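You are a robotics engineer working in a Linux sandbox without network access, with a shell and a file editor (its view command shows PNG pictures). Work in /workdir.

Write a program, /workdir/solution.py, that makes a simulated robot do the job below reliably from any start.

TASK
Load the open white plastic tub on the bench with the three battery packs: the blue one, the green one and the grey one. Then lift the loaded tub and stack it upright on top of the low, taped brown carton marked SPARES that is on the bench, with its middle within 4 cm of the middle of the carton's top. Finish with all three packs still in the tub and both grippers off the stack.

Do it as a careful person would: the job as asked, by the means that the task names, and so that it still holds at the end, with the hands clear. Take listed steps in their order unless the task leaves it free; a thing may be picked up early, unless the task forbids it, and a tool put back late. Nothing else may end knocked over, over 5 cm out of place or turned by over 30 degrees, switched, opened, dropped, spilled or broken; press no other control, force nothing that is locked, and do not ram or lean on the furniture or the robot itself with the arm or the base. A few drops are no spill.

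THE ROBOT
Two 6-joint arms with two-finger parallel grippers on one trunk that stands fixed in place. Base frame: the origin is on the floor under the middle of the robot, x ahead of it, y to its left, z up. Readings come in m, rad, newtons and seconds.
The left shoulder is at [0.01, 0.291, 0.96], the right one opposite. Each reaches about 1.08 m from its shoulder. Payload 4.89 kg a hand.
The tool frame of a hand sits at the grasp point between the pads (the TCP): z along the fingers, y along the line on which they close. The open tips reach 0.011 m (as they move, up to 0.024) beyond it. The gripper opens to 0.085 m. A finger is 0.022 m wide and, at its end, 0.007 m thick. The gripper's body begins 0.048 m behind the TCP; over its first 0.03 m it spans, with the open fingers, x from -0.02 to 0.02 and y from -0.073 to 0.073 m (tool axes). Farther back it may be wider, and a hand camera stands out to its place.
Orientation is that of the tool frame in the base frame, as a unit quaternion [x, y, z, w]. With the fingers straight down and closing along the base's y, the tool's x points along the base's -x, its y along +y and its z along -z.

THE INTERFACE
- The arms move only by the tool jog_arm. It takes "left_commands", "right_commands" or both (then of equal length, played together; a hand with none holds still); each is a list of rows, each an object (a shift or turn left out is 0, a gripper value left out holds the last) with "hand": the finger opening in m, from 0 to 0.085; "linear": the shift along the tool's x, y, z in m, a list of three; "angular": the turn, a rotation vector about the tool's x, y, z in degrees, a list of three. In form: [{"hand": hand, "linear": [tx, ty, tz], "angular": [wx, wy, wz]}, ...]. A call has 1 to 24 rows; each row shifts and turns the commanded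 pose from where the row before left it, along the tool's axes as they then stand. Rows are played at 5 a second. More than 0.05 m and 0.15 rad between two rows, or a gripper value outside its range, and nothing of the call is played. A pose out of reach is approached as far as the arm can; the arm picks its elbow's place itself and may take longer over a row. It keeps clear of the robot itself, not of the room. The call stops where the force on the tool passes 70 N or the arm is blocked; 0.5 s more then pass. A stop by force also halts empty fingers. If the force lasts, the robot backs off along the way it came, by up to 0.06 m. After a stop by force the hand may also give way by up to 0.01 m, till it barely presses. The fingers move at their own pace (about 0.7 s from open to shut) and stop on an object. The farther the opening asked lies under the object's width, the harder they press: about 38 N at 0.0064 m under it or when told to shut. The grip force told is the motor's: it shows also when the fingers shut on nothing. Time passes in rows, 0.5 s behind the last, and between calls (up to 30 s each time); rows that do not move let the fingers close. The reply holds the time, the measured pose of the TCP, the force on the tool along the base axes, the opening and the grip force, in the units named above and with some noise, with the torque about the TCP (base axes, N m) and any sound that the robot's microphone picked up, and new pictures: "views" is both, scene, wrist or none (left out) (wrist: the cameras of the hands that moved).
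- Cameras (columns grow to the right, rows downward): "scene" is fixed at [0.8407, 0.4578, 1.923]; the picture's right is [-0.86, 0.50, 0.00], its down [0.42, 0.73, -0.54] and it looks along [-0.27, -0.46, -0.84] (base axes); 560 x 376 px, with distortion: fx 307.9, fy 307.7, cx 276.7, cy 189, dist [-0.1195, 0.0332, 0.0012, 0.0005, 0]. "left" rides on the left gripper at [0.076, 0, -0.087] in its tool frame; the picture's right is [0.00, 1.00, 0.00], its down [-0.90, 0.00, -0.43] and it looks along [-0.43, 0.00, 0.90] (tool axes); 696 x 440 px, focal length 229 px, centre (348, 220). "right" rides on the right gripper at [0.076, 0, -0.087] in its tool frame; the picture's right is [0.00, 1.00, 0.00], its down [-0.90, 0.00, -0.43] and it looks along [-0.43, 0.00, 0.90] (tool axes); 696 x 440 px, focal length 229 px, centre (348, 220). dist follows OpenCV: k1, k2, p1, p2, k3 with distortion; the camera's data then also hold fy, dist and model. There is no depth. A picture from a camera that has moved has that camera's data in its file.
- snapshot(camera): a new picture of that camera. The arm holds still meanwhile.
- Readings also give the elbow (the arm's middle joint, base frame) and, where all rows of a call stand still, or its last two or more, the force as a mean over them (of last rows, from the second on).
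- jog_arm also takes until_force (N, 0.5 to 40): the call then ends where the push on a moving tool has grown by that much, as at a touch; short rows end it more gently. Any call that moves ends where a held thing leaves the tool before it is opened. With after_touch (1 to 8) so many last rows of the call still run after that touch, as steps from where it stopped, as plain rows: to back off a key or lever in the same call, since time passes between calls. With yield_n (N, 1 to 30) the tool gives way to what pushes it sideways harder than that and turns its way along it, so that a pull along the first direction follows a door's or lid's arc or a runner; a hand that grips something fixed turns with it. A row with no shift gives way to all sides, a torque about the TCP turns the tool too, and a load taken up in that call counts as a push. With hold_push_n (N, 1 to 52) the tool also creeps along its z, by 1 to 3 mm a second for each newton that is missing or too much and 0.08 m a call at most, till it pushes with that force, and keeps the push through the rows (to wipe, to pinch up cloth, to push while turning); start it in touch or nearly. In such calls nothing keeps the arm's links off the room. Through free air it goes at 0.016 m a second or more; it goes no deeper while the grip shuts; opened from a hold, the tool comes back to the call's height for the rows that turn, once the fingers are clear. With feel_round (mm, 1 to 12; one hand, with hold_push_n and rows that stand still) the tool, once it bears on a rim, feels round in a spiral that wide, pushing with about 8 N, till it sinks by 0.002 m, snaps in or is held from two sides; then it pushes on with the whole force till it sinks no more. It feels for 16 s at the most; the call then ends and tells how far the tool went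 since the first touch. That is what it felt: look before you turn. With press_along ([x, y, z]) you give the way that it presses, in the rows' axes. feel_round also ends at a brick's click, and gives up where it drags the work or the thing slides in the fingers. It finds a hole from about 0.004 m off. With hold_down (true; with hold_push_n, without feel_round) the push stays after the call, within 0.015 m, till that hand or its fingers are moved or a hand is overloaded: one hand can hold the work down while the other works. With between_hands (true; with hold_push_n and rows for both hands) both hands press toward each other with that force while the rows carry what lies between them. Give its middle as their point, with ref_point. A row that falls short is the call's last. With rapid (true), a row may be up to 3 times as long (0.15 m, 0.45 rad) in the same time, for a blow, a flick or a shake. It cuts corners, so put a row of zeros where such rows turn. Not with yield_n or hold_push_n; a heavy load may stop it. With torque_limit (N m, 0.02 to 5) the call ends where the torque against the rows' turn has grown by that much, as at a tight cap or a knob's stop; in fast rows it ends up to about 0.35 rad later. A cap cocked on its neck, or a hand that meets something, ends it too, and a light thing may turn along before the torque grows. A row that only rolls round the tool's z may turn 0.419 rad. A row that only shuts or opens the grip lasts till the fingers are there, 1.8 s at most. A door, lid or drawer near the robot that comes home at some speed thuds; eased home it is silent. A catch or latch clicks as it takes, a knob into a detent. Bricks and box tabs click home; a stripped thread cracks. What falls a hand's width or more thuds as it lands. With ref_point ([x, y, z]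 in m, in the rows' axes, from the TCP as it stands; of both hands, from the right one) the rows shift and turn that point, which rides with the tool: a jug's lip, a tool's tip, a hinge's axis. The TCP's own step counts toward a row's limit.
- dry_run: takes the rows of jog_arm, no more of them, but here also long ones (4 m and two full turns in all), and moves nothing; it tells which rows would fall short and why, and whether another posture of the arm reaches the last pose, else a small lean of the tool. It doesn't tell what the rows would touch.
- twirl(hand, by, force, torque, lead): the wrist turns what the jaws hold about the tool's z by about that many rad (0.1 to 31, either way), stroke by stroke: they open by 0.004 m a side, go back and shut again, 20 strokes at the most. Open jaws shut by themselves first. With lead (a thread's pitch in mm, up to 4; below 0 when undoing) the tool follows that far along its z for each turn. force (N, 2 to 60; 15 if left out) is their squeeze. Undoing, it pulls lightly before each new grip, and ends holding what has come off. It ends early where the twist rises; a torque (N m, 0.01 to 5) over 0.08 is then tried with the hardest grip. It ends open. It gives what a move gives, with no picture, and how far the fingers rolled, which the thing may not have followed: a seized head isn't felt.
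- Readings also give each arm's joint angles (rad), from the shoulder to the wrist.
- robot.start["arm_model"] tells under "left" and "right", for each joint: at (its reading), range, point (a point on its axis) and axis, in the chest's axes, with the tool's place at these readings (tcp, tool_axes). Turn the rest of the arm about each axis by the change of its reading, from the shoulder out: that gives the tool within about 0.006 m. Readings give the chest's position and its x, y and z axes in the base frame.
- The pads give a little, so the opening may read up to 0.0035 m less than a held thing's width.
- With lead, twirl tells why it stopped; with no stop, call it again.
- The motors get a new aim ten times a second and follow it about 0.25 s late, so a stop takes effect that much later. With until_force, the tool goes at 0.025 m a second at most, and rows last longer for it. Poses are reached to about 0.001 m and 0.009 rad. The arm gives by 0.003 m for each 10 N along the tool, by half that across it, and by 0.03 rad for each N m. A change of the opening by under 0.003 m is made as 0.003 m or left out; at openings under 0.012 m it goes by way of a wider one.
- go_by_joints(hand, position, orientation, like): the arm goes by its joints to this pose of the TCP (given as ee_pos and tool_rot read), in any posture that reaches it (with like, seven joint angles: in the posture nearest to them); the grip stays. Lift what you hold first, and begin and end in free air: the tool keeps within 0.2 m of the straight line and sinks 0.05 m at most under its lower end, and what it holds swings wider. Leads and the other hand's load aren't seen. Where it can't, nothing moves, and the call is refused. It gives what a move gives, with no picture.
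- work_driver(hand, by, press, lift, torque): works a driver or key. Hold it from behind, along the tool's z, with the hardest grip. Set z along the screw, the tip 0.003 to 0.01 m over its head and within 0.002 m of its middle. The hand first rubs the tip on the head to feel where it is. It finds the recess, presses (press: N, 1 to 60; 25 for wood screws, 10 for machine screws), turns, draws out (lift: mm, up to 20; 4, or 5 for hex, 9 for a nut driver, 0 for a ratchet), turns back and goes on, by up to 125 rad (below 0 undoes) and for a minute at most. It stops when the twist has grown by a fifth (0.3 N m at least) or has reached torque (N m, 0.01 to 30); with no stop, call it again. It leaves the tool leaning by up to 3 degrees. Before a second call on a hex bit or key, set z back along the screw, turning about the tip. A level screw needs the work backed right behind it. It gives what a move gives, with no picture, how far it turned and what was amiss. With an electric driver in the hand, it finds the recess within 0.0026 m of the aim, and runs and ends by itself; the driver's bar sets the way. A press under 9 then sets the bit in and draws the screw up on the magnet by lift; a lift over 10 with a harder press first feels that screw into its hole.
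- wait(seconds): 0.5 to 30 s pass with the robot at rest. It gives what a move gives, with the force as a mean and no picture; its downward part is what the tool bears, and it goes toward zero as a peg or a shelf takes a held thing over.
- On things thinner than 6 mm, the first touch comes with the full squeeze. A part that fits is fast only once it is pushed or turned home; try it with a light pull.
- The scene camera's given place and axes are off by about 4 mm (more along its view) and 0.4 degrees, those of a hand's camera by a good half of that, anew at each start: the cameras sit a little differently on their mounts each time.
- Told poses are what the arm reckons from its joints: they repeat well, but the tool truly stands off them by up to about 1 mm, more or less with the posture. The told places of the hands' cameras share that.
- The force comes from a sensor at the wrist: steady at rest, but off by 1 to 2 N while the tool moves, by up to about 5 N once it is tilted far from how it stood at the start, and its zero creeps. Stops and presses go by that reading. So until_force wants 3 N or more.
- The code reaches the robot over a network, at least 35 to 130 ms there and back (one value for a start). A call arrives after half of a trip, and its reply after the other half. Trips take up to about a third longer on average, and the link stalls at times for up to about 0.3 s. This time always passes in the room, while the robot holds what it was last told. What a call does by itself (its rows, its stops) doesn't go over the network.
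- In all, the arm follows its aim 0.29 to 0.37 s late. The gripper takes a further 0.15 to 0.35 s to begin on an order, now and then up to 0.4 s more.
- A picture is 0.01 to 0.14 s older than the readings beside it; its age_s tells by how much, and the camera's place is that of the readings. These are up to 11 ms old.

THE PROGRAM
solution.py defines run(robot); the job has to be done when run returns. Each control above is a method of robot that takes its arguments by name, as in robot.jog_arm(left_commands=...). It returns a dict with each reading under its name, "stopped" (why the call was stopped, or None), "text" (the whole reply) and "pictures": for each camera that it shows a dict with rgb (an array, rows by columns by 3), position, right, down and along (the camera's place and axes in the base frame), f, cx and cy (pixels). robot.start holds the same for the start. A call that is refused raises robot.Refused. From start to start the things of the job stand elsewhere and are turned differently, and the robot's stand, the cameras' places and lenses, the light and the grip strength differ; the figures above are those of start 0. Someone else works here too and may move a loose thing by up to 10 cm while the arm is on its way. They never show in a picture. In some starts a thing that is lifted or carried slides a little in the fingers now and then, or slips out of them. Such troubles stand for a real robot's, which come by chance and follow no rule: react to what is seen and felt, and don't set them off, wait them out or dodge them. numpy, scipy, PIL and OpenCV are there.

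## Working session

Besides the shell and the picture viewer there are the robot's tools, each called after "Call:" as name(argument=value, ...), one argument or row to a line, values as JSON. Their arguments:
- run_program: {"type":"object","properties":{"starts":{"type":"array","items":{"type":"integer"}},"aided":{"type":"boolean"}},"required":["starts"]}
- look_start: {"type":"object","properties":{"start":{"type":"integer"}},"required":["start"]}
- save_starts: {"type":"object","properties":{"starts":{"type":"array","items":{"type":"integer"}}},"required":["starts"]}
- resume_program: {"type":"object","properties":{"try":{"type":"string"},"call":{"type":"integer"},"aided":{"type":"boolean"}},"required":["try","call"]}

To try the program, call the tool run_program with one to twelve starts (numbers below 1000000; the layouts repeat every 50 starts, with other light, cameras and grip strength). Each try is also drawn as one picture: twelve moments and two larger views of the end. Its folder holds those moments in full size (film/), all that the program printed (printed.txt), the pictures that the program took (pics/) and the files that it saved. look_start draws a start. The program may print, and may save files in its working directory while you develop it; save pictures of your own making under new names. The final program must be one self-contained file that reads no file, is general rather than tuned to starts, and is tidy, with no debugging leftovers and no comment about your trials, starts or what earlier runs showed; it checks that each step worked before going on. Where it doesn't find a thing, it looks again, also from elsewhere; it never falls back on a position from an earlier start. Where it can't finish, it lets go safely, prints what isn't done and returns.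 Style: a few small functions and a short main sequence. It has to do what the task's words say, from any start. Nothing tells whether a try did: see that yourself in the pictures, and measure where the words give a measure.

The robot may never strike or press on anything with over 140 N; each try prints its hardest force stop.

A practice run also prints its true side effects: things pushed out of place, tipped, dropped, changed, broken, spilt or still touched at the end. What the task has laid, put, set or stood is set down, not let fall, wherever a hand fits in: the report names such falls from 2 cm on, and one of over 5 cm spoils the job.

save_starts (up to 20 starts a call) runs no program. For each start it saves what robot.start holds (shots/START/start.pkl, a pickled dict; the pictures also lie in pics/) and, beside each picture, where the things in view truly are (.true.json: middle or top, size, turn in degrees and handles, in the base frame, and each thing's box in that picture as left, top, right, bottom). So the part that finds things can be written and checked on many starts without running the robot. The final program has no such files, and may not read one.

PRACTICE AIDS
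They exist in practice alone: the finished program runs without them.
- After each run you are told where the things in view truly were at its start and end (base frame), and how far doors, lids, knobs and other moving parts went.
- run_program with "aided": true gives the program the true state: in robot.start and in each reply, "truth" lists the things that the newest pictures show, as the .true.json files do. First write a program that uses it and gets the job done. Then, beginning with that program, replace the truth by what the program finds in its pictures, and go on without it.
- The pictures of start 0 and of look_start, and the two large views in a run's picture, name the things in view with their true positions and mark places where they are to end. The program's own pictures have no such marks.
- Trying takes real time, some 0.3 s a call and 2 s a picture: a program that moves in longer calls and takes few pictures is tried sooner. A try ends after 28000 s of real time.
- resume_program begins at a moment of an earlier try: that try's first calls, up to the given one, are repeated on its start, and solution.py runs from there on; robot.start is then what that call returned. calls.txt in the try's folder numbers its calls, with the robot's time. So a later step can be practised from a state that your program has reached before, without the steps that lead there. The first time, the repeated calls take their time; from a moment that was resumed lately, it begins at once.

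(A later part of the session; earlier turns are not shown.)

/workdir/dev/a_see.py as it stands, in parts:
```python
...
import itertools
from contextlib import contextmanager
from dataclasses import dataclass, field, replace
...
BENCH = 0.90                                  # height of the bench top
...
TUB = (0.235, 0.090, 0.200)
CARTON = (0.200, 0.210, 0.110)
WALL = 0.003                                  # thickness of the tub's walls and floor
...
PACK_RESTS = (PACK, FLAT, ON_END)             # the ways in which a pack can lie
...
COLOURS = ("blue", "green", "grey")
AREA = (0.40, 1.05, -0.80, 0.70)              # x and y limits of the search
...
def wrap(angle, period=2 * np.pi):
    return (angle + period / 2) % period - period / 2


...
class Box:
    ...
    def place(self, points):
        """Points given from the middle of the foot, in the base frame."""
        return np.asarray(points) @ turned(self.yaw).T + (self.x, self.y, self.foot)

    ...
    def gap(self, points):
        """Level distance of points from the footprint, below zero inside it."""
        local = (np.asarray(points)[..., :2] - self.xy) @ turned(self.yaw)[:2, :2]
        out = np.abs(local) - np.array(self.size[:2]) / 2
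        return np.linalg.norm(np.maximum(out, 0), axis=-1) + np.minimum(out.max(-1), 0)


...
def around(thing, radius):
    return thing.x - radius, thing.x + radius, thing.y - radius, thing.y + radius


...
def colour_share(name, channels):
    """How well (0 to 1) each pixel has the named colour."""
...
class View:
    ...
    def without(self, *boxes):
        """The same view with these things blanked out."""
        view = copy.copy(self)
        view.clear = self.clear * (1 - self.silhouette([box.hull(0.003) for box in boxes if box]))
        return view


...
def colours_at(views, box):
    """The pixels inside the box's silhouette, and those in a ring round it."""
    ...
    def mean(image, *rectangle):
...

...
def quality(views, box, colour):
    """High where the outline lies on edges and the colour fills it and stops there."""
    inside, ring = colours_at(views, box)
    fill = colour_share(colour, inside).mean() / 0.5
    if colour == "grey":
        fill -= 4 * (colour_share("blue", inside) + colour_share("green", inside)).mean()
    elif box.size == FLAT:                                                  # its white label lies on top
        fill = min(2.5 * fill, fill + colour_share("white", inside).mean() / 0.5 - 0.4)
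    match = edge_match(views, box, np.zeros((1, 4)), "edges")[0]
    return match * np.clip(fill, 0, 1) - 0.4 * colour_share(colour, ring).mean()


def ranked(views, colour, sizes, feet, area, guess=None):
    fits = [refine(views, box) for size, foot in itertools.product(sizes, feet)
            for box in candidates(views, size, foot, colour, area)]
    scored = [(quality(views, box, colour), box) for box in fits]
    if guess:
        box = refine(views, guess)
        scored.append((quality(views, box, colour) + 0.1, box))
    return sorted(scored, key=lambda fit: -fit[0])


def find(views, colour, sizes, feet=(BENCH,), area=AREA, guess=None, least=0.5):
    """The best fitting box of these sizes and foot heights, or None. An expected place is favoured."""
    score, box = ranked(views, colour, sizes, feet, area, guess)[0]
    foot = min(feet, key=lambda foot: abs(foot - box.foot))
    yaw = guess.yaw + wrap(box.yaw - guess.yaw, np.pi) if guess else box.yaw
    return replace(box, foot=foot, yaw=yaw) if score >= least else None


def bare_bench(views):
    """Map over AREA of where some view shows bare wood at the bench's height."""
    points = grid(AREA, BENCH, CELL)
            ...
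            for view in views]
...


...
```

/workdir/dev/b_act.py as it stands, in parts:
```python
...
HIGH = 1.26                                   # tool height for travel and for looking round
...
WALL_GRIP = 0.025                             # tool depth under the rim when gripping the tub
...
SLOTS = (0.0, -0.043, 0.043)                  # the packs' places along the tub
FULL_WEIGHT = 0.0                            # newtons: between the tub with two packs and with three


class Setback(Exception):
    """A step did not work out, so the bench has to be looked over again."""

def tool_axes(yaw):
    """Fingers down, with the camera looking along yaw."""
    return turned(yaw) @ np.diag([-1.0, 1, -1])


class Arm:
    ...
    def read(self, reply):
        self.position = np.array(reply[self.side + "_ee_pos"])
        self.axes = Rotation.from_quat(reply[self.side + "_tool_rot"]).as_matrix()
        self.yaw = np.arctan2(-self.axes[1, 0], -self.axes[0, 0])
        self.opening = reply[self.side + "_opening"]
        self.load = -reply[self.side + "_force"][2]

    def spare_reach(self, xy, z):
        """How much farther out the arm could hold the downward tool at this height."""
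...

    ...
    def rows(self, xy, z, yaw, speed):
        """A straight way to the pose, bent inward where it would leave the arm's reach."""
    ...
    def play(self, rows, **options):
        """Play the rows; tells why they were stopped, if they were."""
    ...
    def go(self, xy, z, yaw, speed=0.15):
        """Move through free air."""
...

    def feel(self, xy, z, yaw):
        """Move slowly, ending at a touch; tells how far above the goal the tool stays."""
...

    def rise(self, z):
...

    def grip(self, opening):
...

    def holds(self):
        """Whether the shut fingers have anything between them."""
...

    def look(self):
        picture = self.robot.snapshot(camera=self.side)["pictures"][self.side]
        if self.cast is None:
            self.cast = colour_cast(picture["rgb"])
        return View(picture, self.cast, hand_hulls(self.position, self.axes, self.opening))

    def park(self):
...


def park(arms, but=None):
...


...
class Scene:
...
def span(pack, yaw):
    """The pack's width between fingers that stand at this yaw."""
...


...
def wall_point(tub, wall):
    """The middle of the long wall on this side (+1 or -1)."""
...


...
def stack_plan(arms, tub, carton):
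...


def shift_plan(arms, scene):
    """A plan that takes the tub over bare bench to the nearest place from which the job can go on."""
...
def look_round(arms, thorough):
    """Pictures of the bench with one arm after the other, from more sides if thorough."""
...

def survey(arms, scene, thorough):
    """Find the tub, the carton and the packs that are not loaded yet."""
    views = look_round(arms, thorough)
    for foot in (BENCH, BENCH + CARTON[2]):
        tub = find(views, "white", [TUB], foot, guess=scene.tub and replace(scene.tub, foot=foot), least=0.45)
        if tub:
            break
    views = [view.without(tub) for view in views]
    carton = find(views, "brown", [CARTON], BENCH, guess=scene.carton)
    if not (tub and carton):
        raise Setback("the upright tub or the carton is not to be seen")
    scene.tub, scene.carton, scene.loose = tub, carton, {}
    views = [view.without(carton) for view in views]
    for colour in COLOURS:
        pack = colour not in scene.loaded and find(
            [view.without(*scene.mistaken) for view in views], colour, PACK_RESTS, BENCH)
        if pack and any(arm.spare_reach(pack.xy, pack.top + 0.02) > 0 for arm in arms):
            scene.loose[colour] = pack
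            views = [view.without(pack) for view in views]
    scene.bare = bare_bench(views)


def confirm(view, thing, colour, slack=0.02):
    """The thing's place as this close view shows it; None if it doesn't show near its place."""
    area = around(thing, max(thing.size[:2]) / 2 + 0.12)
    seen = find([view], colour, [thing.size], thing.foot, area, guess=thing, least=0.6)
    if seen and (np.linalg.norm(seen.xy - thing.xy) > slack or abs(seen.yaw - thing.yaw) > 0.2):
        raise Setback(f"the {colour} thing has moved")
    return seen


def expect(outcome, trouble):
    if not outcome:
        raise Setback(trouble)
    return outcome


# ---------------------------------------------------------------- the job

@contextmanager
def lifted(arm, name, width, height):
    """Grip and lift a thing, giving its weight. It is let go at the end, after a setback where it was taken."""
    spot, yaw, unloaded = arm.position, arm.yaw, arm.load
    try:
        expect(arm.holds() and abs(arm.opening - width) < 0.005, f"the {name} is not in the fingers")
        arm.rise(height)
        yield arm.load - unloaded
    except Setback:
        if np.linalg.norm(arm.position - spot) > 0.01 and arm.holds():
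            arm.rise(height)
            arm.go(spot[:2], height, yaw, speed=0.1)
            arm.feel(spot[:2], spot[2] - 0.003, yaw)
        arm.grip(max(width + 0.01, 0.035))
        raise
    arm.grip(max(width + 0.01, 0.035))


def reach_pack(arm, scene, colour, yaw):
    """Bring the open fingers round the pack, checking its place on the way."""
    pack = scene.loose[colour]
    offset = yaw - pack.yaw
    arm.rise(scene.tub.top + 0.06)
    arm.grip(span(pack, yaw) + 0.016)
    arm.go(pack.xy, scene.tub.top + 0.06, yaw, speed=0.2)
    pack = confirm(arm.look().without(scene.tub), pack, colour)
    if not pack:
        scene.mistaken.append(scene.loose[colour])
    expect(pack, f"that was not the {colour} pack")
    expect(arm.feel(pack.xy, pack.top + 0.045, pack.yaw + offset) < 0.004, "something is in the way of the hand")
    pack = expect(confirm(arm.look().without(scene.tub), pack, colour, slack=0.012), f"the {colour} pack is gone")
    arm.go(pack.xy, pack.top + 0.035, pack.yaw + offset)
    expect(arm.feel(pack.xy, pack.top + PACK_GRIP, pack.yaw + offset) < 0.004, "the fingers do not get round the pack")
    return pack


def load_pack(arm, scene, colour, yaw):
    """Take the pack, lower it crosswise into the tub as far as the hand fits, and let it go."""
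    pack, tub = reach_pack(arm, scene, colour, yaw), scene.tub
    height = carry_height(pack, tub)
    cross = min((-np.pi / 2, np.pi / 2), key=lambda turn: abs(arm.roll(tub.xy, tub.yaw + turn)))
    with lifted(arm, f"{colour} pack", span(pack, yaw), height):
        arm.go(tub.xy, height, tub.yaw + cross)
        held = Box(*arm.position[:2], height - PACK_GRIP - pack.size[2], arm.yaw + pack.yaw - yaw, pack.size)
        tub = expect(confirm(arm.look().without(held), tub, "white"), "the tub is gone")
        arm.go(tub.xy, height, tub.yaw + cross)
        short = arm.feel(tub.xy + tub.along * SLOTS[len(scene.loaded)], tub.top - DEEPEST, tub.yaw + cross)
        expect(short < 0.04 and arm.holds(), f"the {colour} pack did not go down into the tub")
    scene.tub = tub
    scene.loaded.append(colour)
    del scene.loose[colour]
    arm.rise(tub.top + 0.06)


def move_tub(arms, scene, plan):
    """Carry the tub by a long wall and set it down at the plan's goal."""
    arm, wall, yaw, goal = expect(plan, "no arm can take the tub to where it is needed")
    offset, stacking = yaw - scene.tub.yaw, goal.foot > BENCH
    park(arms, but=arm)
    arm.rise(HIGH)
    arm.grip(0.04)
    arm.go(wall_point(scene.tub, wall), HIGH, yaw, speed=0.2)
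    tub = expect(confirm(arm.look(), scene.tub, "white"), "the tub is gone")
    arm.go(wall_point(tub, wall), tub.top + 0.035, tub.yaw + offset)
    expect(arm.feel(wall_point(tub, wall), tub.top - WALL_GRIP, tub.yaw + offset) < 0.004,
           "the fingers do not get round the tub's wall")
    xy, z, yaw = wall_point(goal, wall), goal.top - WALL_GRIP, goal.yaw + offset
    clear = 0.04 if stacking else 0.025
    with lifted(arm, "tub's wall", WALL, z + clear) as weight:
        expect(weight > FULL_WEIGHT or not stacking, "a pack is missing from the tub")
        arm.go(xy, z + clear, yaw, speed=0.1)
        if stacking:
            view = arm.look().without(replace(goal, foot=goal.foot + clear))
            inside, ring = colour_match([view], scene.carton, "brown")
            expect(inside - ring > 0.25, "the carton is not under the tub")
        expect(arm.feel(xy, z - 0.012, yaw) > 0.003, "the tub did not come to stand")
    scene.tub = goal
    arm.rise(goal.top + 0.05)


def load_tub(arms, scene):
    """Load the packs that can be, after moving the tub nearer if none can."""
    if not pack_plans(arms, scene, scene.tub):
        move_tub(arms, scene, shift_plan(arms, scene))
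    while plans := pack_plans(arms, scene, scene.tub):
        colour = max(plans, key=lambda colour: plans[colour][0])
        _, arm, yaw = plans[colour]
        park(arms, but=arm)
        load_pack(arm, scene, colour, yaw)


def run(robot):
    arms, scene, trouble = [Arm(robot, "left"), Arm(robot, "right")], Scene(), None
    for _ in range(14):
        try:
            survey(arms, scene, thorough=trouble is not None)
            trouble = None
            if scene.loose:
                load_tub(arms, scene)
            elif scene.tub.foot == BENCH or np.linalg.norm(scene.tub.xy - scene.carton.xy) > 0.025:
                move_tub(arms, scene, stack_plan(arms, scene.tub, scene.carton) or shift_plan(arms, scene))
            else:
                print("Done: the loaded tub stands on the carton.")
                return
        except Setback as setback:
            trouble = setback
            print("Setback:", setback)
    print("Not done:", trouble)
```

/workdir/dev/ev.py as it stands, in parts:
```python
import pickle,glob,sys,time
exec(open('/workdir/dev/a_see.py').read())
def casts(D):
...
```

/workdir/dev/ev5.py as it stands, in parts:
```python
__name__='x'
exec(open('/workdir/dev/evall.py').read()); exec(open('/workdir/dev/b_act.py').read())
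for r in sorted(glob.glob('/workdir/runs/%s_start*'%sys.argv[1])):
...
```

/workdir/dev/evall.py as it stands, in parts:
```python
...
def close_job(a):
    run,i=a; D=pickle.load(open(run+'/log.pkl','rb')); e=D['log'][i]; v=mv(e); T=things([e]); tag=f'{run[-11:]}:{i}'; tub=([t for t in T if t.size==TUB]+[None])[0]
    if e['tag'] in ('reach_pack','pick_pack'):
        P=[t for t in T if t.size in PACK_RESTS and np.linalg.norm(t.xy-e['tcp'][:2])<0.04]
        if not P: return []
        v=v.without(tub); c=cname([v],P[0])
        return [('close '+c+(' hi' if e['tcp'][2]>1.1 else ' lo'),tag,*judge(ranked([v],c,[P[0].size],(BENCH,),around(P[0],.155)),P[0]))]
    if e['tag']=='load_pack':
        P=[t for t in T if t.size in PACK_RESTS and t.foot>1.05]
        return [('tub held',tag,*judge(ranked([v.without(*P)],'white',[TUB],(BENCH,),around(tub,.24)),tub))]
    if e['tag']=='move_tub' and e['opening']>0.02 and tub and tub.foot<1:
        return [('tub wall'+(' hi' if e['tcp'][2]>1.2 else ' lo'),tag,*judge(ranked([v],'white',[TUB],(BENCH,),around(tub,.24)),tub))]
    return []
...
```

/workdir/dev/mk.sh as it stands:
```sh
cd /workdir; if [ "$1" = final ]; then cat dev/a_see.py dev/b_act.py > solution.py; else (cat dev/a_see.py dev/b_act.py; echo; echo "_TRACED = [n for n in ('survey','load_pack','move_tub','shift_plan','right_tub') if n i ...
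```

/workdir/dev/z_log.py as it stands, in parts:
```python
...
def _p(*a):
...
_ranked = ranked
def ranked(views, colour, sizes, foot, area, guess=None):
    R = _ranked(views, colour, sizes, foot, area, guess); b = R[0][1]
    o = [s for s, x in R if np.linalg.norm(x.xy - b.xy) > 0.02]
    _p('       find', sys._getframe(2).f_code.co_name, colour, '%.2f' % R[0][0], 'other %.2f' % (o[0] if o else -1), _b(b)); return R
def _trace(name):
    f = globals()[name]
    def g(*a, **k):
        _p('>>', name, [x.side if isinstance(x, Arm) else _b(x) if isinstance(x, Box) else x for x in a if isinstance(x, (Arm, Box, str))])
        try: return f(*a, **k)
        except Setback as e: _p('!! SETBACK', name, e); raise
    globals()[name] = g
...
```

```bash
cd /workdir; python3 - <<'E'
def rep(a,b):
    global s
    assert s.count(a)==1,(s.count(a),a); s=s.replace(a,b)
p='/workdir/dev/a_see.py'; s=open(p).read()
rep('''fill -= 4 * (colour_share("blue", inside) + colour_share("green", inside)).mean()''',
    '''fill -= 5 * sum(colour_share(tint, inside).mean() for tint in ("blue", "green", "brown"))''')
rep('''def find(views, colour, sizes, feet=(BENCH,), area=AREA, guess=None, least=0.5):
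    """The best fitting box of these sizes and foot heights, or None. An expected place is favoured."""
    score, box = ranked(views, colour, sizes, feet, area, guess)[0]
    foot = min(feet, key=lambda foot: abs(foot - box.foot))
    yaw = guess.yaw + wrap(box.yaw - guess.yaw, np.pi) if guess else box.yaw
    return replace(box, foot=foot, yaw=yaw) if score >= least else None
''','''def find(views, colour, sizes, least, feet=(BENCH,), area=AREA, guess=None, possible=bool):
    """The best possible box of these sizes and foot heights, or None if its quality is under `least`."""
    for score, box in ranked(views, colour, sizes, feet, area, guess):
        if score >= least and possible(box):
            return replace(box, foot=min(feet, key=lambda foot: abs(foot - box.foot)),
                           yaw=guess.yaw + wrap(box.yaw - guess.yaw, np.pi) if guess else box.yaw)
    return None
''')
rep('''def ranked(views, colour, sizes, feet, area, guess=None):
''','''def ranked(views, colour, sizes, feet, area, guess=None):
    """Fitted boxes with their quality, the best first. The one at the expected place is favoured."""
''')
open(p,'w').write(s)

p='/workdir/dev/b_act.py'; s=open(p).read()
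rep('''FULL_WEIGHT = 0.0                            # newtons: between the tub with two packs and with three
''','''TUB_WEIGHT, PACK_WEIGHT = 2.6, 1.7            # newtons
''')
rep('''        self.load = -reply[self.side + "_force"][2]
''','')
rep('''    def look(self):
''','''    def load(self):
        """The downward force on the tool at rest."""
        return -self.robot.wait(seconds=0.5)[self.side + "_force"][2]

    def look(self):
''')
rep(s[s.index('def survey(arms'):s.index('def expect(')],'''def survey(arms, scene, thorough):
    """Find the tub, the carton and the packs that are not loaded yet."""
    def takeable(pack):
        return (any(arm.spare_reach(pack.xy, pack.top + 0.02) > 0 for arm in arms)
                and all(thing.gap(pack.xy) > 0 for thing in scene.mistaken))

    views = look_round(arms, thorough)
    tub = find(views, "white", [TUB], 0.3, feet=(BENCH, BENCH + CARTON[2]), guess=scene.tub)
    scene.tub = expect(tub, "the tub is not to be seen upright")
    views = [view.without(tub) for view in views]
    carton = find(views, "brown", [CARTON], 0.5, guess=scene.carton)
    scene.carton = expect(carton, "the carton is not to be seen")
    views = [view.without(carton) for view in views]
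    scene.bare, scene.loose = bare_bench(views), {}
    for colour in COLOURS:
        if colour not in scene.loaded and (pack := find(views, colour, PACK_RESTS, 0.5, possible=takeable)):
            scene.loose[colour] = pack
            views = [view.without(pack) for view in views]


def confirm(view, thing, colour, least=0.35, slack=0.02):
    """The thing's place as this close view shows it; None if it doesn't show near its place."""
    area = around(thing, max(thing.size[:2]) / 2 + 0.12)
    seen = find([view], colour, [thing.size], least, (thing.foot,), area, guess=thing)
    if seen and (np.linalg.norm(seen.xy - thing.xy) > slack or abs(seen.yaw - thing.yaw) > 0.2):
        raise Setback(f"the {colour} thing has moved")
    return seen


''')
rep('''def expect(outcome, trouble):
    if not outcome:
        raise Setback(trouble)
    return outcome


''','')
rep('''def tool_axes(yaw):''','''def expect(outcome, trouble):
    if not outcome:
        raise Setback(trouble)
    return outcome


def tool_axes(yaw):''')
rep(s[s.index('@contextmanager'):s.index('def reach_pack')],'''@contextmanager
def gripped(arm, name, width, height):
    """Grip a thing and let it go at the end. After a setback it is first taken back, at this height."""
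    spot, yaw = arm.position, arm.yaw
    try:
        expect(arm.holds() and abs(arm.opening - width) < 0.005, f"the {name} is not in the fingers")
        yield
    except Setback:
        if np.linalg.norm(arm.position[:2] - spot[:2]) > 0.01 and arm.holds():
            if not arm.play(arm.rows(arm.position[:2], height, arm.yaw, 0.1)):
                arm.play(arm.rows(spot[:2], height, yaw, 0.1))
        if arm.position[2] > spot[2] + 0.005 and arm.holds():
            arm.feel(arm.position[:2], spot[2] - 0.003, arm.yaw)
        raise
    finally:
        arm.grip(max(width + 0.01, 0.035))


''')
rep("confirm(arm.look().without(scene.tub), pack, colour)\n","confirm(arm.look().without(scene.tub), pack, colour, least=0.6)\n")
rep('''    with lifted(arm, f"{colour} pack", span(pack, yaw), height):
''','''    with gripped(arm, f"{colour} pack", span(pack, yaw), height):
        arm.rise(height)
''')
rep(s[s.index('def move_tub'):s.index('def load_tub')],'''def reach_wall(arm, tub, wall, yaw):
    """Bring the open fingers round the tub's wall; tells the load on the empty hand and the tub's yaw."""
    offset = yaw - tub.yaw
    arm.rise(HIGH)
    arm.grip(0.04)
    arm.go(wall_point(tub, wall), HIGH, yaw, speed=0.2)
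    tub = expect(confirm(arm.look(), tub, "white"), "the tub is gone")
    arm.go(wall_point(tub, wall), tub.top + 0.035, tub.yaw + offset)
    tare = arm.load()
    expect(arm.feel(wall_point(tub, wall), tub.top - WALL_GRIP, tub.yaw + offset) < 0.004,
           "the fingers do not get round the tub's wall")
    return tare


def check_weight(scene, weight, stacking):
    """The lifted tub's weight tells how many packs it holds. If one is missing, all are looked for again."""
    packs = round((weight - TUB_WEIGHT) / PACK_WEIGHT)
    expect(packs >= 0, "the tub did not come up")
    if packs >= len(COLOURS):
        scene.loaded = list(COLOURS)
    elif stacking:
        scene.loaded, scene.mistaken = [], []
        raise Setback(f"the tub holds only {packs} packs")


def move_tub(arms, scene, plan):
    """Carry the tub by a long wall and set it down at the plan's goal."""
    arm, wall, yaw, goal = expect(plan, "no arm can take the tub to where it is needed")
    park(arms, but=arm)
    tare = reach_wall(arm, scene.tub, wall, yaw)
    xy, z, yaw = wall_point(goal, wall), goal.top - WALL_GRIP, goal.yaw + yaw - scene.tub.yaw
    stacking = goal.foot > BENCH
    clear = 0.04 if stacking else 0.025
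    with gripped(arm, "tub's wall", WALL, z + clear):
        arm.rise(arm.position[2] + 0.025)
        check_weight(scene, arm.load() - tare, stacking)
        arm.rise(z + clear)
        arm.go(xy, z + clear, yaw, speed=0.1)
        if stacking:
            inside, ring = colours_at([arm.look().without(replace(goal, foot=goal.foot + clear))], scene.carton)
            expect(colour_share("brown", inside).mean() > colour_share("brown", ring).mean() + 0.25,
                   "the carton is not under the tub")
        expect(arm.feel(xy, z - 0.012, yaw) > 0.003, "the tub did not come to stand")
    scene.tub = goal
    arm.rise(goal.top + 0.05)


''')
rep("tells the load on the empty hand and the tub's yaw.","tells the load on the empty hand.")
rep(s[s.index('def run(robot)'):],'''def stacked(scene):
    return scene.tub.foot > BENCH and np.linalg.norm(scene.tub.xy - scene.carton.xy) < 0.025


def run(robot):
    arms, scene, trouble = [Arm(robot, "left"), Arm(robot, "right")], Scene(), None
    for _ in range(ROUNDS):
        try:
            survey(arms, scene, thorough=trouble is not None)
            trouble = None
            if scene.loose:
                load_tub(arms, scene)
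            elif not stacked(scene):
                move_tub(arms, scene, stack_plan(arms, scene.tub, scene.carton) or shift_plan(arms, scene))
            else:
                print("Done: the loaded tub stands on the carton.")
                return
        except Setback as setback:
            trouble = setback
            print("Setback:", setback)
    with suppress(Setback):
        park(arms)
    unsure = [colour for colour in COLOURS if colour not in scene.loaded]
    print("Not done: the tub was not seen to stand on the carton."
          + (f" Packs not known to be in it: {', '.join(unsure)}." if unsure else ""))
''')
rep('''TUB_WEIGHT, PACK_WEIGHT''','''ROUNDS = 16                                   # how often the bench is looked over at most
TUB_WEIGHT, PACK_WEIGHT''') if 0 else None
rep('''# newtons
''','''# newtons
ROUNDS = 16                                   # how often the bench is looked over at most
''')
open(p,'w').write(s)
p='/workdir/dev/a_see.py'; s=open(p).read()
rep("from contextlib import contextmanager","from contextlib import contextmanager, suppress")
open(p,'w').write(s)
p='/workdir/dev/z_log.py'; s=open(p).read()
rep("def _trace(name):","""_cw = check_weight
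def check_weight(scene, weight, stacking):
    _p('   WEIGHT %.2f' % weight, 'loaded', len(scene.loaded), 'stacking', stacking); return _cw(scene, weight, stacking)
def _trace(name):""")
rep("def ranked(views, colour, sizes, foot, area, guess=None):\n    R = _ranked(views, colour, sizes, foot, area, guess)","def ranked(views, colour, sizes, feet, area, guess=None):\n    R = _ranked(views, colour, sizes, feet, area, guess)")
open(p,'w').write(s)
E
sed -i "s/e\['tag'\]=='move_tub'/e['tag'] in ('move_tub','reach_wall')/" dev/evall.py
sh dev/mk.sh; python3 -m pyflakes solution.py 2>/dev/null | head
```

```text
(no output)
```

Call:
run_program(
  starts=[22,24,25,26,27,28,29,30,31,32,33,34],
  aided=true,
)

```text
start 22: the program ran to its end; ended at 209 s after 100 calls; force stops 0; side effects: none; picture: runs/010_start22/film.png
truly, at the start (base frame, m): battery pack middle [0.661, 0.221, 0.927], turned -124.0 degrees; storage tub middle [0.67, -0.031, 1.0], turned 6.0 degrees; battery pack middle [0.782, 0.285, 0.927], turned -108.0 degrees; battery pack middle [0.684, 0.322, 0.927], turned 117.0 degrees; cardboard box middle [0.653, -0.292, 0.955], turned 110.0 degrees
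truly, at the end (base frame, m): storage tub middle [0.653, -0.293, 1.11], turned 6.0 degrees; battery pack middle [0.614, -0.299, 1.041], turned 97.0 degrees; cardboard box middle [0.653, -0.292, 0.955], turned 110.0 degrees; vice jaw middle [0.561, 0.67, 0.97], slid to 0.0 (shut 0.0, open 0.08); vice screw bar middle [0.486, 0.67, 0.946], turned to 0.0 degrees (shut 0.0, open 200.0); sanding block middle [0.64, 0.46, 0.915], turned -85.0 degrees; hand brush middle [0.828, -0.24, 0.939], turned -90.0 degrees
truly, parts that move: servo tester switch slides from 0 (shut) to 10 (open) mm: 0 at the start, 0 to 0 on the way, 0 at the end; servo dial turns from 0 (shut) to 120 (open) degrees: 0 at the start, 0 to 0 on the way, 0 at the end; sweep key slides from 0 (shut) to 2 (open) mm: -0 at the start, -0 to -0 on the way, -0 at the end; servo horn turns from -70 (shut) to 70 (open) degrees: 22 at the start, 22 to 22 on the way, 22 at the end; vice jaw slides from 0 (shut) to 80 (open) mm: 0 at the start, 0 to 0 on the way, 0 at the end; voltage dial turns from 0 (shut) to 120 (open) degrees: 0 at the start, 0 to 0 on the way, 0 at the end; vice screw bar turns from 0 (shut) to 200 (open) degrees: 0 at the start, 0 to 0 on the way, 0 at the end; test key slides from 0 (shut) to 2 (open) mm: -0 at the start, -0 to -0 on the way, -0 at the end
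Done: the loaded tub stands on the carton.

start 24: the program ran to its end; ended at 314 s after 154 calls; force stops 0; side effects: none; picture: runs/010_start24/film.png
truly, at the start (base frame, m): battery pack middle [0.694, 0.071, 0.927], turned 89.0 degrees; storage tub middle [0.699, -0.17, 1.0], turned 31.0 degrees; battery pack middle [0.737, -0.027, 0.927], turned 9.0 degrees; battery pack middle [0.784, 0.136, 0.927], turned -177.0 degrees; cardboard box middle [0.72, -0.42, 0.955], turned -90.0 degrees
truly, at the end (base frame, m): storage tub middle [0.719, -0.419, 1.11], turned 92.0 degrees; cardboard box middle [0.72, -0.42, 0.955], turned -90.0 degrees; vice screw bar middle [0.536, 0.62, 0.946], turned to 0.0 degrees (shut 0.0, open 200.0); vice jaw middle [0.611, 0.62, 0.97], slid to 0.0 (shut 0.0, open 0.08); sanding block middle [0.69, 0.41, 0.915], turned -85.0 degrees
truly, parts that move: vice jaw slides from 0 (shut) to 80 (open) mm: 0 at the start, 0 to 0 on the way, 0 at the end; servo tester switch slides from 0 (shut) to 10 (open) mm: 0 at the start, 0 to 0 on the way, 0 at the end; vice screw bar turns from 0 (shut) to 200 (open) degrees: 0 at the start, 0 to 0 on the way, 0 at the end; servo dial turns from 0 (shut) to 120 (open) degrees: 0 at the start, 0 to 0 on the way, 0 at the end; sweep key slides from 0 (shut) to 2 (open) mm: -0 at the start, -0 to -0 on the way, -0 at the end; test key slides from 0 (shut) to 2 (open) mm: -0 at the start, -0 to -0 on the way, -0 at the end; servo horn turns from -70 (shut) to 70 (open) degrees: 22 at the start, 22 to 22 on the way, 22 at the end; output key slides from 0 (shut) to 2 (open) mm: -0 at the start, -0 to -0 on the way, -0 at the end
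Done: the loaded tub stands on the carton.

start 25: the program ran to its end; ended at 218 s after 101 calls; force stops 0; side effects: none; picture: runs/010_start25/film.png
truly, at the start (base frame, m): battery pack middle [0.613, 0.288, 0.927], turned -26.0 degrees; storage tub middle [0.643, -0.078, 1.0], turned -47.0 degrees; battery pack middle [0.722, 0.18, 0.927], turned -134.0 degrees; battery pack middle [0.74, 0.308, 0.927], turned 24.0 degrees; cardboard box middle [0.648, -0.461, 0.955], turned 67.0 degrees
truly, at the end (base frame, m): storage tub middle [0.647, -0.46, 1.109], turned -47.0 degrees; cardboard box middle [0.648, -0.461, 0.955], turned 67.0 degrees; vice jaw middle [0.561, 0.67, 0.97], slid to 0.0 (shut 0.0, open 0.08); vice screw bar middle [0.486, 0.67, 0.946], turned to 0.0 degrees (shut 0.0, open 200.0); sanding block middle [0.64, 0.46, 0.915], turned -85.0 degrees; hand brush middle [0.828, -0.24, 0.939], turned -90.0 degrees
truly, parts that move: servo tester switch slides from 0 (shut) to 10 (open) mm: 0 at the start, 0 to 0 on the way, 0 at the end; servo dial turns from 0 (shut) to 120 (open) degrees: 0 at the start, 0 to 0 on the way, 0 at the end; sweep key slides from 0 (shut) to 2 (open) mm: -0 at the start, -0 to -0 on the way, -0 at the end; servo horn turns from -70 (shut) to 70 (open) degrees: 22 at the start, 22 to 22 on the way, 22 at the end; vice jaw slides from 0 (shut) to 80 (open) mm: 0 at the start, 0 to 0 on the way, 0 at the end; voltage dial turns from 0 (shut) to 120 (open) degrees: 0 at the start, 0 to 0 on the way, 0 at the end; vice screw bar turns from 0 (shut) to 200 (open) degrees: 0 at the start, 0 to 0 on the way, 0 at the end; test key slides from 0 (shut) to 2 (open) mm: -0 at the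 start, -0 to -0 on the way, -0 at the end
Done: the loaded tub stands on the carton.

start 26: the program ran to its end; ended at 217 s after 101 calls; force stops 0; side effects: none; picture: runs/010_start26/film.png
truly, at the start (base frame, m): battery pack middle [0.603, 0.241, 0.927], turned 11.0 degrees; storage tub middle [0.574, -0.072, 1.0], turned 94.0 degrees; battery pack middle [0.655, 0.136, 0.927], turned -158.0 degrees; battery pack middle [0.579, 0.351, 0.927], turned -135.0 degrees; cardboard box middle [0.608, -0.405, 0.955], turned 1.0 degrees
truly, at the end (base frame, m): battery pack middle [0.613, -0.449, 1.041], turned 4.0 degrees; storage tub middle [0.609, -0.406, 1.11], turned 94.0 degrees; battery pack middle [0.609, -0.407, 1.041], turned -176.0 degrees; battery pack middle [0.605, -0.364, 1.041], turned -176.0 degrees; cardboard box middle [0.608, -0.405, 0.955], turned 1.0 degrees; vice jaw middle [0.511, 0.67, 0.97], slid to 0.0 (shut 0.0, open 0.08); vice screw bar middle [0.436, 0.67, 0.946], turned to 0.0 degrees (shut 0.0, open 200.0); hand brush middle [0.778, -0.24, 0.939], turned -90.0 degrees; sanding block middle [0.59, 0.46, 0.915], turned -85.0 degrees; screwdriver middle [0.856, -0.223, 0.906], turned -119.0 degrees
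truly, parts that move: servo tester switch slides from 0 (shut) to 10 (open) mm: 0 at the start, 0 to 0 on the way, 0 at the end; servo dial turns from 0 (shut) to 120 (open) degrees: 0 at the start, 0 to 0 on the way, 0 at the end; sweep key slides from 0 (shut) to 2 (open) mm: -0 at the start, -0 to -0 on the way, -0 at the end; servo horn turns from -70 (shut) to 70 (open) degrees: 22 at the start, 22 to 22 on the way, 22 at the end; voltage dial turns from 0 (shut) to 120 (open) degrees: 0 at the start, 0 to 0 on the way, 0 at the end; output key slides from 0 (shut) to 2 (open) mm: -0 at the start, -0 to -0 on the way, -0 at the end; vice jaw slides from 0 (shut) to 80 (open) mm: 0 at the start, 0 to 0 on the way, 0 at the end; vice screw bar turns from 0 (shut) to 200 (open) degrees: 0 at the start, 0 to 0 on the way, 0 at the end
Done: the loaded tub stands on the carton.

start 27: the program ran to its end; ended at 288 s after 142 calls; force stops 0; side effects: none; picture: runs/010_start27/film.png
truly, at the start (base frame, m): battery pack middle [0.719, 0.171, 0.927], turned 80.0 degrees; storage tub middle [0.712, -0.031, 1.0], turned -158.0 degrees; battery pack middle [0.628, 0.289, 0.927], turned -144.0 degrees; battery pack middle [0.805, 0.21, 0.927], turned -143.0 degrees; cardboard box middle [0.717, -0.354, 0.955], turned 87.0 degrees
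truly, at the end (base frame, m): storage tub middle [0.719, -0.356, 1.11], turned -99.0 degrees; cardboard box middle [0.717, -0.354, 0.955], turned 87.0 degrees; vice screw bar middle [0.536, 0.67, 0.946], turned to 0.0 degrees (shut 0.0, open 200.0); vice jaw middle [0.611, 0.67, 0.97], slid to 0.0 (shut 0.0, open 0.08); sanding block middle [0.69, 0.46, 0.915], turned -85.0 degrees; hand brush middle [0.878, -0.241, 0.939], turned -90.0 degrees
truly, parts that move: servo tester switch slides from 0 (shut) to 10 (open) mm: 0 at the start, 0 to 0 on the way, 0 at the end; sweep key slides from 0 (shut) to 2 (open) mm: -0 at the start, -0 to -0 on the way, -0 at the end; vice jaw slides from 0 (shut) to 80 (open) mm: 0 at the start, 0 to 0 on the way, 0 at the end; servo dial turns from 0 (shut) to 120 (open) degrees: 0 at the start, 0 to 0 on the way, 0 at the end; servo horn turns from -70 (shut) to 70 (open) degrees: 22 at the start, 22 to 22 on the way, 22 at the end; vice screw bar turns from 0 (shut) to 200 (open) degrees: 0 at the start, 0 to 0 on the way, 0 at the end; test key slides from 0 (shut) to 2 (open) mm: -0 at the start, -0 to -0 on the way, -0 at the end; output key slides from 0 (shut) to 2 (open) mm: -0 at the start, -0 to -0 on the way, -0 at the end
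Done: the loaded tub stands on the carton.

start 28: the program ran to its end; ended at 242 s after 115 calls; force stops 0; side effects: none; picture: runs/010_start28/film.png
truly, at the start (base frame, m): battery pack middle [0.749, 0.133, 0.927], turned 27.0 degrees; storage tub middle [0.662, -0.105, 1.0], turned -1.0 degrees; battery pack middle [0.788, 0.302, 0.927], turned 85.0 degrees; battery pack middle [0.719, 0.258, 0.927], turned -104.0 degrees; cardboard box middle [0.645, -0.354, 0.955], turned -158.0 degrees
truly, at the end (base frame, m): battery pack middle [0.644, -0.353, 1.041], turned -93.0 degrees; storage tub middle [0.644, -0.353, 1.109], turned -1.0 degrees; battery pack middle [0.601, -0.356, 1.041], turned 91.0 degrees; cardboard box middle [0.645, -0.354, 0.955], turned -158.0 degrees; vice jaw middle [0.561, 0.67, 0.97], slid to 0.0 (shut 0.0, open 0.08); vice screw bar middle [0.486, 0.67, 0.946], turned to 0.0 degrees (shut 0.0, open 200.0); sanding block middle [0.64, 0.46, 0.915], turned -85.0 degrees; hand brush middle [0.828, -0.24, 0.939], turned -90.0 degrees
truly, parts that move: servo tester switch slides from 0 (shut) to 10 (open) mm: 0 at the start, 0 to 0 on the way, 0 at the end; servo dial turns from 0 (shut) to 120 (open) degrees: 0 at the start, 0 to 0 on the way, 0 at the end; sweep key slides from 0 (shut) to 2 (open) mm: -0 at the start, -0 to -0 on the way, -0 at the end; servo horn turns from -70 (shut) to 70 (open) degrees: 22 at the start, 22 to 22 on the way, 22 at the end; vice jaw slides from 0 (shut) to 80 (open) mm: 0 at the start, 0 to 0 on the way, 0 at the end; voltage dial turns from 0 (shut) to 120 (open) degrees: 0 at the start, 0 to 0 on the way, 0 at the end; vice screw bar turns from 0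 (shut) to 200 (open) degrees: 0 at the start, 0 to 0 on the way, 0 at the end; test key slides from 0 (shut) to 2 (open) mm: -0 at the start, -0 to -0 on the way, -0 at the end
Done: the loaded tub stands on the carton.

start 29: the program crashed; ended at 188 s after 85 calls; force stops 0; side effects: none; picture: runs/010_start29/film.png
truly, at the start (base frame, m): battery pack middle [0.627, 0.1, 0.927], turned 71.0 degrees; storage tub middle [0.708, -0.083, 1.0], turned 101.0 degrees; battery pack middle [0.754, 0.26, 0.927], turned -107.0 degrees; battery pack middle [0.612, 0.217, 0.927], turned -83.0 degrees; cardboard box middle [0.648, -0.454, 0.955], turned 156.0 degrees
truly, at the end (base frame, m): battery pack middle [0.658, -0.095, 0.931], turned 11.0 degrees; storage tub middle [0.65, -0.053, 1.0], turned 101.0 degrees; battery pack middle [0.652, -0.052, 0.986], turned -169.0 degrees; battery pack middle [0.652, -0.053, 0.931], turned -169.0 degrees; cardboard box middle [0.648, -0.454, 0.955], turned 156.0 degrees; drive gear middle [0.855, 0.05, 0.907], turned -90.0 degrees; hand brush middle [0.828, -0.29, 0.939], turned -90.0 degrees; servo horn middle [0.891, 0.171, 0.958], turned to 22.0 degrees (shut -70.0, open 70.0); sweep key middle [0.85, 0.228, 0.934], slid to -0.0 (shut 0.0, open 0.002); screwdriver middle [0.906, -0.273, 0.906], turned -119.0 degrees; servo tester middle [0.885, 0.22, 0.927], turned -90.0 degrees
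truly, parts that move: servo tester switch slides from 0 (shut) to 10 (open) mm: 0 at the start, 0 to 0 on the way, 0 at the end; vice jaw slides from 0 (shut) to 80 (open) mm: 0 at the start, 0 to 0 on the way, 0 at the end; servo dial turns from 0 (shut) to 120 (open) degrees: 0 at the start, 0 to 0 on the way, 0 at the end; sweep key slides from 0 (shut) to 2 (open) mm: -0 at the start, -0 to -0 on the way, -0 at the end; servo horn turns from -70 (shut) to 70 (open) degrees: 22 at the start, 22 to 22 on the way, 22 at the end; vice screw bar turns from 0 (shut) to 200 (open) degrees: 0 at the start, 0 to 0 on the way, 0 at the end; test key slides from 0 (shut) to 2 (open) mm: -0 at the start, -0 to -0 on the way, -0 at the end; output key slides from 0 (shut) to 2 (open) mm: -0 at the start, -0 to -0 on the way, -0 at the end
Traceback (most recent call last):
  File "solution.py", line 788, in run
    try: _run(_Spy(robot))
         ~~~~^^^^^^^^^^^^^
  File "solution.py", line 721, in run
    load_tub(arms, scene)
    ~~~~~~~~^^^^^^^^^^^^^
  File "solution.py", line 707, in load_tub
    load_pack(arm, scene, colour, yaw)
    ~~~~~~~~~^^^^^^^^^^^^^^^^^^^^^^^^^
  File "solution.py", line 782, in g
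    try: return f(*a, **k)
                ~^^^^^^^^^
  File "solution.py", line 644, in load_pack
    short = arm.feel(tub.xy + tub.along * SLOTS[len(scene.loaded)], tub.top - DEEPEST, tub.yaw + cross)
                                          ~~~~~^^^^^^^^^^^^^^^^^^^
IndexError: tuple index out of range

start 30: the program ran to its end; ended at 307 s after 131 calls; force stops 0; side effects: none; picture: runs/010_start30/film.png
truly, at the start (base frame, m): battery pack middle [0.586, 0.319, 0.927], turned 87.0 degrees; storage tub middle [0.596, 0.02, 1.0], turned 94.0 degrees; battery pack middle [0.791, 0.272, 0.927], turned 75.0 degrees; battery pack middle [0.636, 0.211, 0.927], turned -71.0 degrees; cardboard box middle [0.671, -0.412, 0.955], turned 84.0 degrees
truly, at the end (base frame, m): storage tub middle [0.671, -0.412, 1.11], turned 93.0 degrees; cardboard box middle [0.671, -0.412, 0.955], turned 84.0 degrees; vice jaw middle [0.561, 0.67, 0.97], slid to 0.0 (shut 0.0, open 0.08); vice screw bar middle [0.486, 0.67, 0.946], turned to 0.0 degrees (shut 0.0, open 200.0); sanding block middle [0.64, 0.46, 0.915], turned -85.0 degrees; hand brush middle [0.828, -0.24, 0.939], turned -90.0 degrees
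truly, parts that move: servo tester switch slides from 0 (shut) to 10 (open) mm: 0 at the start, 0 to 0 on the way, 0 at the end; servo dial turns from 0 (shut) to 120 (open) degrees: 0 at the start, 0 to 0 on the way, 0 at the end; sweep key slides from 0 (shut) to 2 (open) mm: -0 at the start, -0 to -0 on the way, -0 at the end; servo horn turns from -70 (shut) to 70 (open) degrees: 22 at the start, 22 to 22 on the way, 22 at the end; vice jaw slides from 0 (shut) to 80 (open) mm: 0 at the start, 0 to 0 on the way, 0 at the end; voltage dial turns from 0 (shut) to 120 (open) degrees: 0 at the start, 0 to 0 on the way, 0 at the end; vice screw bar turns from 0 (shut) to 200 (open) degrees: 0 at the start, 0 to 0 on the way, 0 at the end; flux remover bottle trigger turns from 0 (shut) to 20 (open) degrees: -0 at the start, -0 to -0 on the way, -0 at the end
Setback: the green thing has moved
Done: the loaded tub stands on the carton.

start 31: the program ran to its end; ended at 608 s after 294 calls; force stops 0; side effects: none; picture: runs/010_start31/film.png
truly, at the start (base frame, m): battery pack middle [0.628, 0.153, 0.927], turned -71.0 degrees; storage tub middle [0.658, -0.081, 1.0], turned 57.0 degrees; battery pack middle [0.718, 0.195, 0.927], turned -14.0 degrees; battery pack middle [0.759, 0.275, 0.927], turned 175.0 degrees; cardboard box middle [0.647, -0.402, 0.955], turned -24.0 degrees
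truly, at the end (base frame, m): battery pack middle [0.645, -0.404, 1.041], turned -17.0 degrees; storage tub middle [0.646, -0.404, 1.11], turned 71.0 degrees; battery pack middle [0.614, -0.469, 1.049], turned 111.0 degrees; battery pack middle [0.661, -0.363, 1.041], turned 159.0 degrees; cardboard box middle [0.647, -0.402, 0.955], turned -24.0 degrees; vice jaw middle [0.561, 0.62, 0.97], slid to 0.0 (shut 0.0, open 0.08); vice screw bar middle [0.486, 0.62, 0.946], turned to 0.0 degrees (shut 0.0, open 200.0); sanding block middle [0.64, 0.41, 0.915], turned -85.0 degrees; hand brush middle [0.828, -0.29, 0.939], turned -90.0 degrees
truly, parts that move: servo tester switch slides from 0 (shut) to 10 (open) mm: 0 at the start, 0 to 0 on the way, 0 at the end; vice jaw slides from 0 (shut) to 80 (open) mm: 0 at the start, 0 to 0 on the way, 0 at the end; servo dial turns from 0 (shut) to 120 (open) degrees: 0 at the start, 0 to 0 on the way, 0 at the end; sweep key slides from 0 (shut) to 2 (open) mm: -0 at the start, -0 to -0 on the way, -0 at the end; servo horn turns from -70 (shut) to 70 (open) degrees: 22 at the start, 22 to 22 on the way, 22 at the end; vice screw bar turns from 0 (shut) to 200 (open) degrees: 0 at the start, 0 to 0 on the way, 0 at the end; test key slides from 0 (shut) to 2 (open) mm: -0 at the start, -0 to -0 on the way, -0 at the end; flux remover bottle trigger turns from 0 (shut) to 20 (open) degrees: -0 at the start, -0 to -0 on the way, -0 at the end
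Setback: stopped in row 8 (left hand): the held thing left the tool; the commanded pose is now the measured one
Setback: the grey thing has moved
Setback: stopped in row 4 (left hand): the held thing left the tool; the commanded pose is now the measured one
Setback: stopped in row 11 (left hand): the held thing left the tool; the commanded pose is now the measured one
Setback: the tub did not come up
Done: the loaded tub stands on the carton.

start 32: the program ran to its end; ended at 853 s after 378 calls; force stops 0; side effects: none; picture: runs/010_start32/film.png
truly, at the start (base frame, m): battery pack middle [0.581, 0.003, 0.927], turned -175.0 degrees; storage tub middle [0.675, -0.138, 1.0], turned -143.0 degrees; battery pack middle [0.728, 0.203, 0.927], turned -69.0 degrees; battery pack middle [0.643, 0.154, 0.927], turned -29.0 degrees; cardboard box middle [0.67, -0.37, 0.955], turned -90.0 degrees
truly, at the end (base frame, m): battery pack middle [0.673, -0.138, 0.931], turned 128.0 degrees; storage tub middle [0.675, -0.138, 1.0], turned -143.0 degrees; battery pack middle [0.728, 0.203, 0.927], turned -69.0 degrees; battery pack middle [0.638, -0.163, 0.931], turned -51.0 degrees; cardboard box middle [0.67, -0.37, 0.955], turned -90.0 degrees; vice jaw middle [0.561, 0.67, 0.97], slid to 0.0 (shut 0.0, open 0.08); vice screw bar middle [0.486, 0.67, 0.946], turned to 0.0 degrees (shut 0.0, open 200.0); sanding block middle [0.64, 0.46, 0.915], turned -85.0 degrees
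truly, parts that move: servo tester switch slides from 0 (shut) to 10 (open) mm: 0 at the start, 0 to 0 on the way, 0 at the end; servo dial turns from 0 (shut) to 120 (open) degrees: 0 at the start, 0 to 0 on the way, 0 at the end; sweep key slides from 0 (shut) to 2 (open) mm: -0 at the start, -0 to -0 on the way, -0 at the end; servo horn turns from -70 (shut) to 70 (open) degrees: 22 at the start, 22 to 22 on the way, 22 at the end; vice jaw slides from 0 (shut) to 80 (open) mm: 0 at the start, 0 to 0 on the way, 0 at the end; voltage dial turns from 0 (shut) to 120 (open) degrees: 0 at the start, 0 to 0 on the way, 0 at the end; vice screw bar turns from 0 (shut) to 200 (open) degrees: 0 at the start, 0 to 0 on the way, 0 at the end; test key slides from 0 (shut) to 2 (open) mm: -0 at the start, -0 to -0 on the way, -0 at the end
Setback: stopped in row 5 (right hand): the held thing left the tool; the commanded pose is now the measured one
Setback: no arm can take the tub to where it is needed
Setback: no arm can take the tub to where it is needed
Setback: no arm can take the tub to where it is needed
Setback: no arm can take the tub to where it is needed
Setback: no arm can take the tub to where it is needed
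Setback: no arm can take the tub to where it is needed
Setback: no arm can take the tub to where it is needed
Setback: no arm can take the tub to where it is needed
Setback: no arm can take the tub to where it is needed
Setback: no arm can take the tub to where it is needed
Setback: no arm can take the tub to where it is needed
Setback: no arm can take the tub to where it is needed
Setback: no arm can take the tub to where it is needed
Setback: no arm can take the tub to where it is needed
Not done: the tub was not seen to stand on the carton. Packs not known to be in it: green.

start 33: the program ran to its end; ended at 219 s after 102 calls; force stops 0; side effects: none; picture: runs/010_start33/film.png
truly, at the start (base frame, m): battery pack middle [0.582, 0.404, 0.927], turned 169.0 degrees; storage tub middle [0.644, 0.025, 1.0], turned -16.0 degrees; battery pack middle [0.681, 0.199, 0.927], turned 55.0 degrees; battery pack middle [0.646, 0.321, 0.927], turned 84.0 degrees; cardboard box middle [0.652, -0.352, 0.955], turned 105.0 degrees
truly, at the end (base frame, m): storage tub middle [0.654, -0.353, 1.11], turned -16.0 degrees; battery pack middle [0.61, -0.345, 1.041], turned -106.0 degrees; cardboard box middle [0.652, -0.352, 0.955], turned 105.0 degrees; vice jaw middle [0.561, 0.72, 0.97], slid to 0.0 (shut 0.0, open 0.08); vice screw bar middle [0.486, 0.72, 0.946], turned to 0.0 degrees (shut 0.0, open 200.0); hand brush middle [0.828, -0.19, 0.939], turned -90.0 degrees; sanding block middle [0.64, 0.51, 0.915], turned -85.0 degrees
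truly, parts that move: servo tester switch slides from 0 (shut) to 10 (open) mm: 0 at the start, 0 to 0 on the way, 0 at the end; sweep key slides from 0 (shut) to 2 (open) mm: -0 at the start, -0 to -0 on the way, -0 at the end; servo dial turns from 0 (shut) to 120 (open) degrees: 0 at the start, 0 to 0 on the way, 0 at the end; servo horn turns from -70 (shut) to 70 (open) degrees: 22 at the start, 22 to 22 on the way, 22 at the end; voltage dial turns from 0 (shut) to 120 (open) degrees: 0 at the start, 0 to 0 on the way, 0 at the end; output key slides from 0 (shut) to 2 (open) mm: -0 at the start, -0 to -0 on the way, -0 at the end; vice jaw slides from 0 (shut) to 80 (open) mm: 0 at the start, 0 to 0 on the way, 0 at the end; vice screw bar turns from 0 (shut) to 200 (open) degrees: 0 at the start, 0 to 0 on the way, 0 at the end
Done: the loaded tub stands on the carton.

start 34: the program ran to its end; ended at 205 s after 101 calls; force stops 0; side effects: none; picture: runs/010_start34/film.png
truly, at the start (base frame, m): battery pack middle [0.67, 0.069, 0.927], turned 32.0 degrees; storage tub middle [0.601, -0.138, 1.0], turned 147.0 degrees; battery pack middle [0.538, 0.269, 0.927], turned -144.0 degrees; battery pack middle [0.561, 0.146, 0.927], turned 2.0 degrees; cardboard box middle [0.615, -0.549, 0.955], turned -79.0 degrees
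truly, at the end (base frame, m): storage tub middle [0.615, -0.553, 1.109], turned 147.0 degrees; cardboard box middle [0.615, -0.549, 0.955], turned -79.0 degrees; vice jaw middle [0.511, 0.62, 0.97], slid to 0.0 (shut 0.0, open 0.08); vice screw bar middle [0.436, 0.62, 0.946], turned to 0.0 degrees (shut 0.0, open 200.0); sanding block middle [0.59, 0.41, 0.915], turned -85.0 degrees; hand brush middle [0.778, -0.29, 0.939], turned -90.0 degrees; drive gear middle [0.805, 0.05, 0.907], turned -90.0 degrees
truly, parts that move: servo tester switch slides from 0 (shut) to 10 (open) mm: 0 at the start, 0 to 0 on the way, 0 at the end; servo dial turns from 0 (shut) to 120 (open) degrees: 0 at the start, 0 to 0 on the way, 0 at the end; sweep key slides from 0 (shut) to 2 (open) mm: -0 at the start, -0 to -0 on the way, -0 at the end; servo horn turns from -70 (shut) to 70 (open) degrees: 22 at the start, 22 to 22 on the way, 22 at the end; vice jaw slides from 0 (shut) to 80 (open) mm: 0 at the start, 0 to 0 on the way, 0 at the end; voltage dial turns from 0 (shut) to 120 (open) degrees: 0 at the start, 0 to 0 on the way, 0 at the end; vice screw bar turns from 0 (shut) to 200 (open) degrees: 0 at the start, 0 to 0 on the way, 0 at the end; test key slides from 0 (shut) to 2 (open) mm: -0 at the start, -0 to -0 on the way, -0 at the end
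Done: the loaded tub stands on the carton.
```

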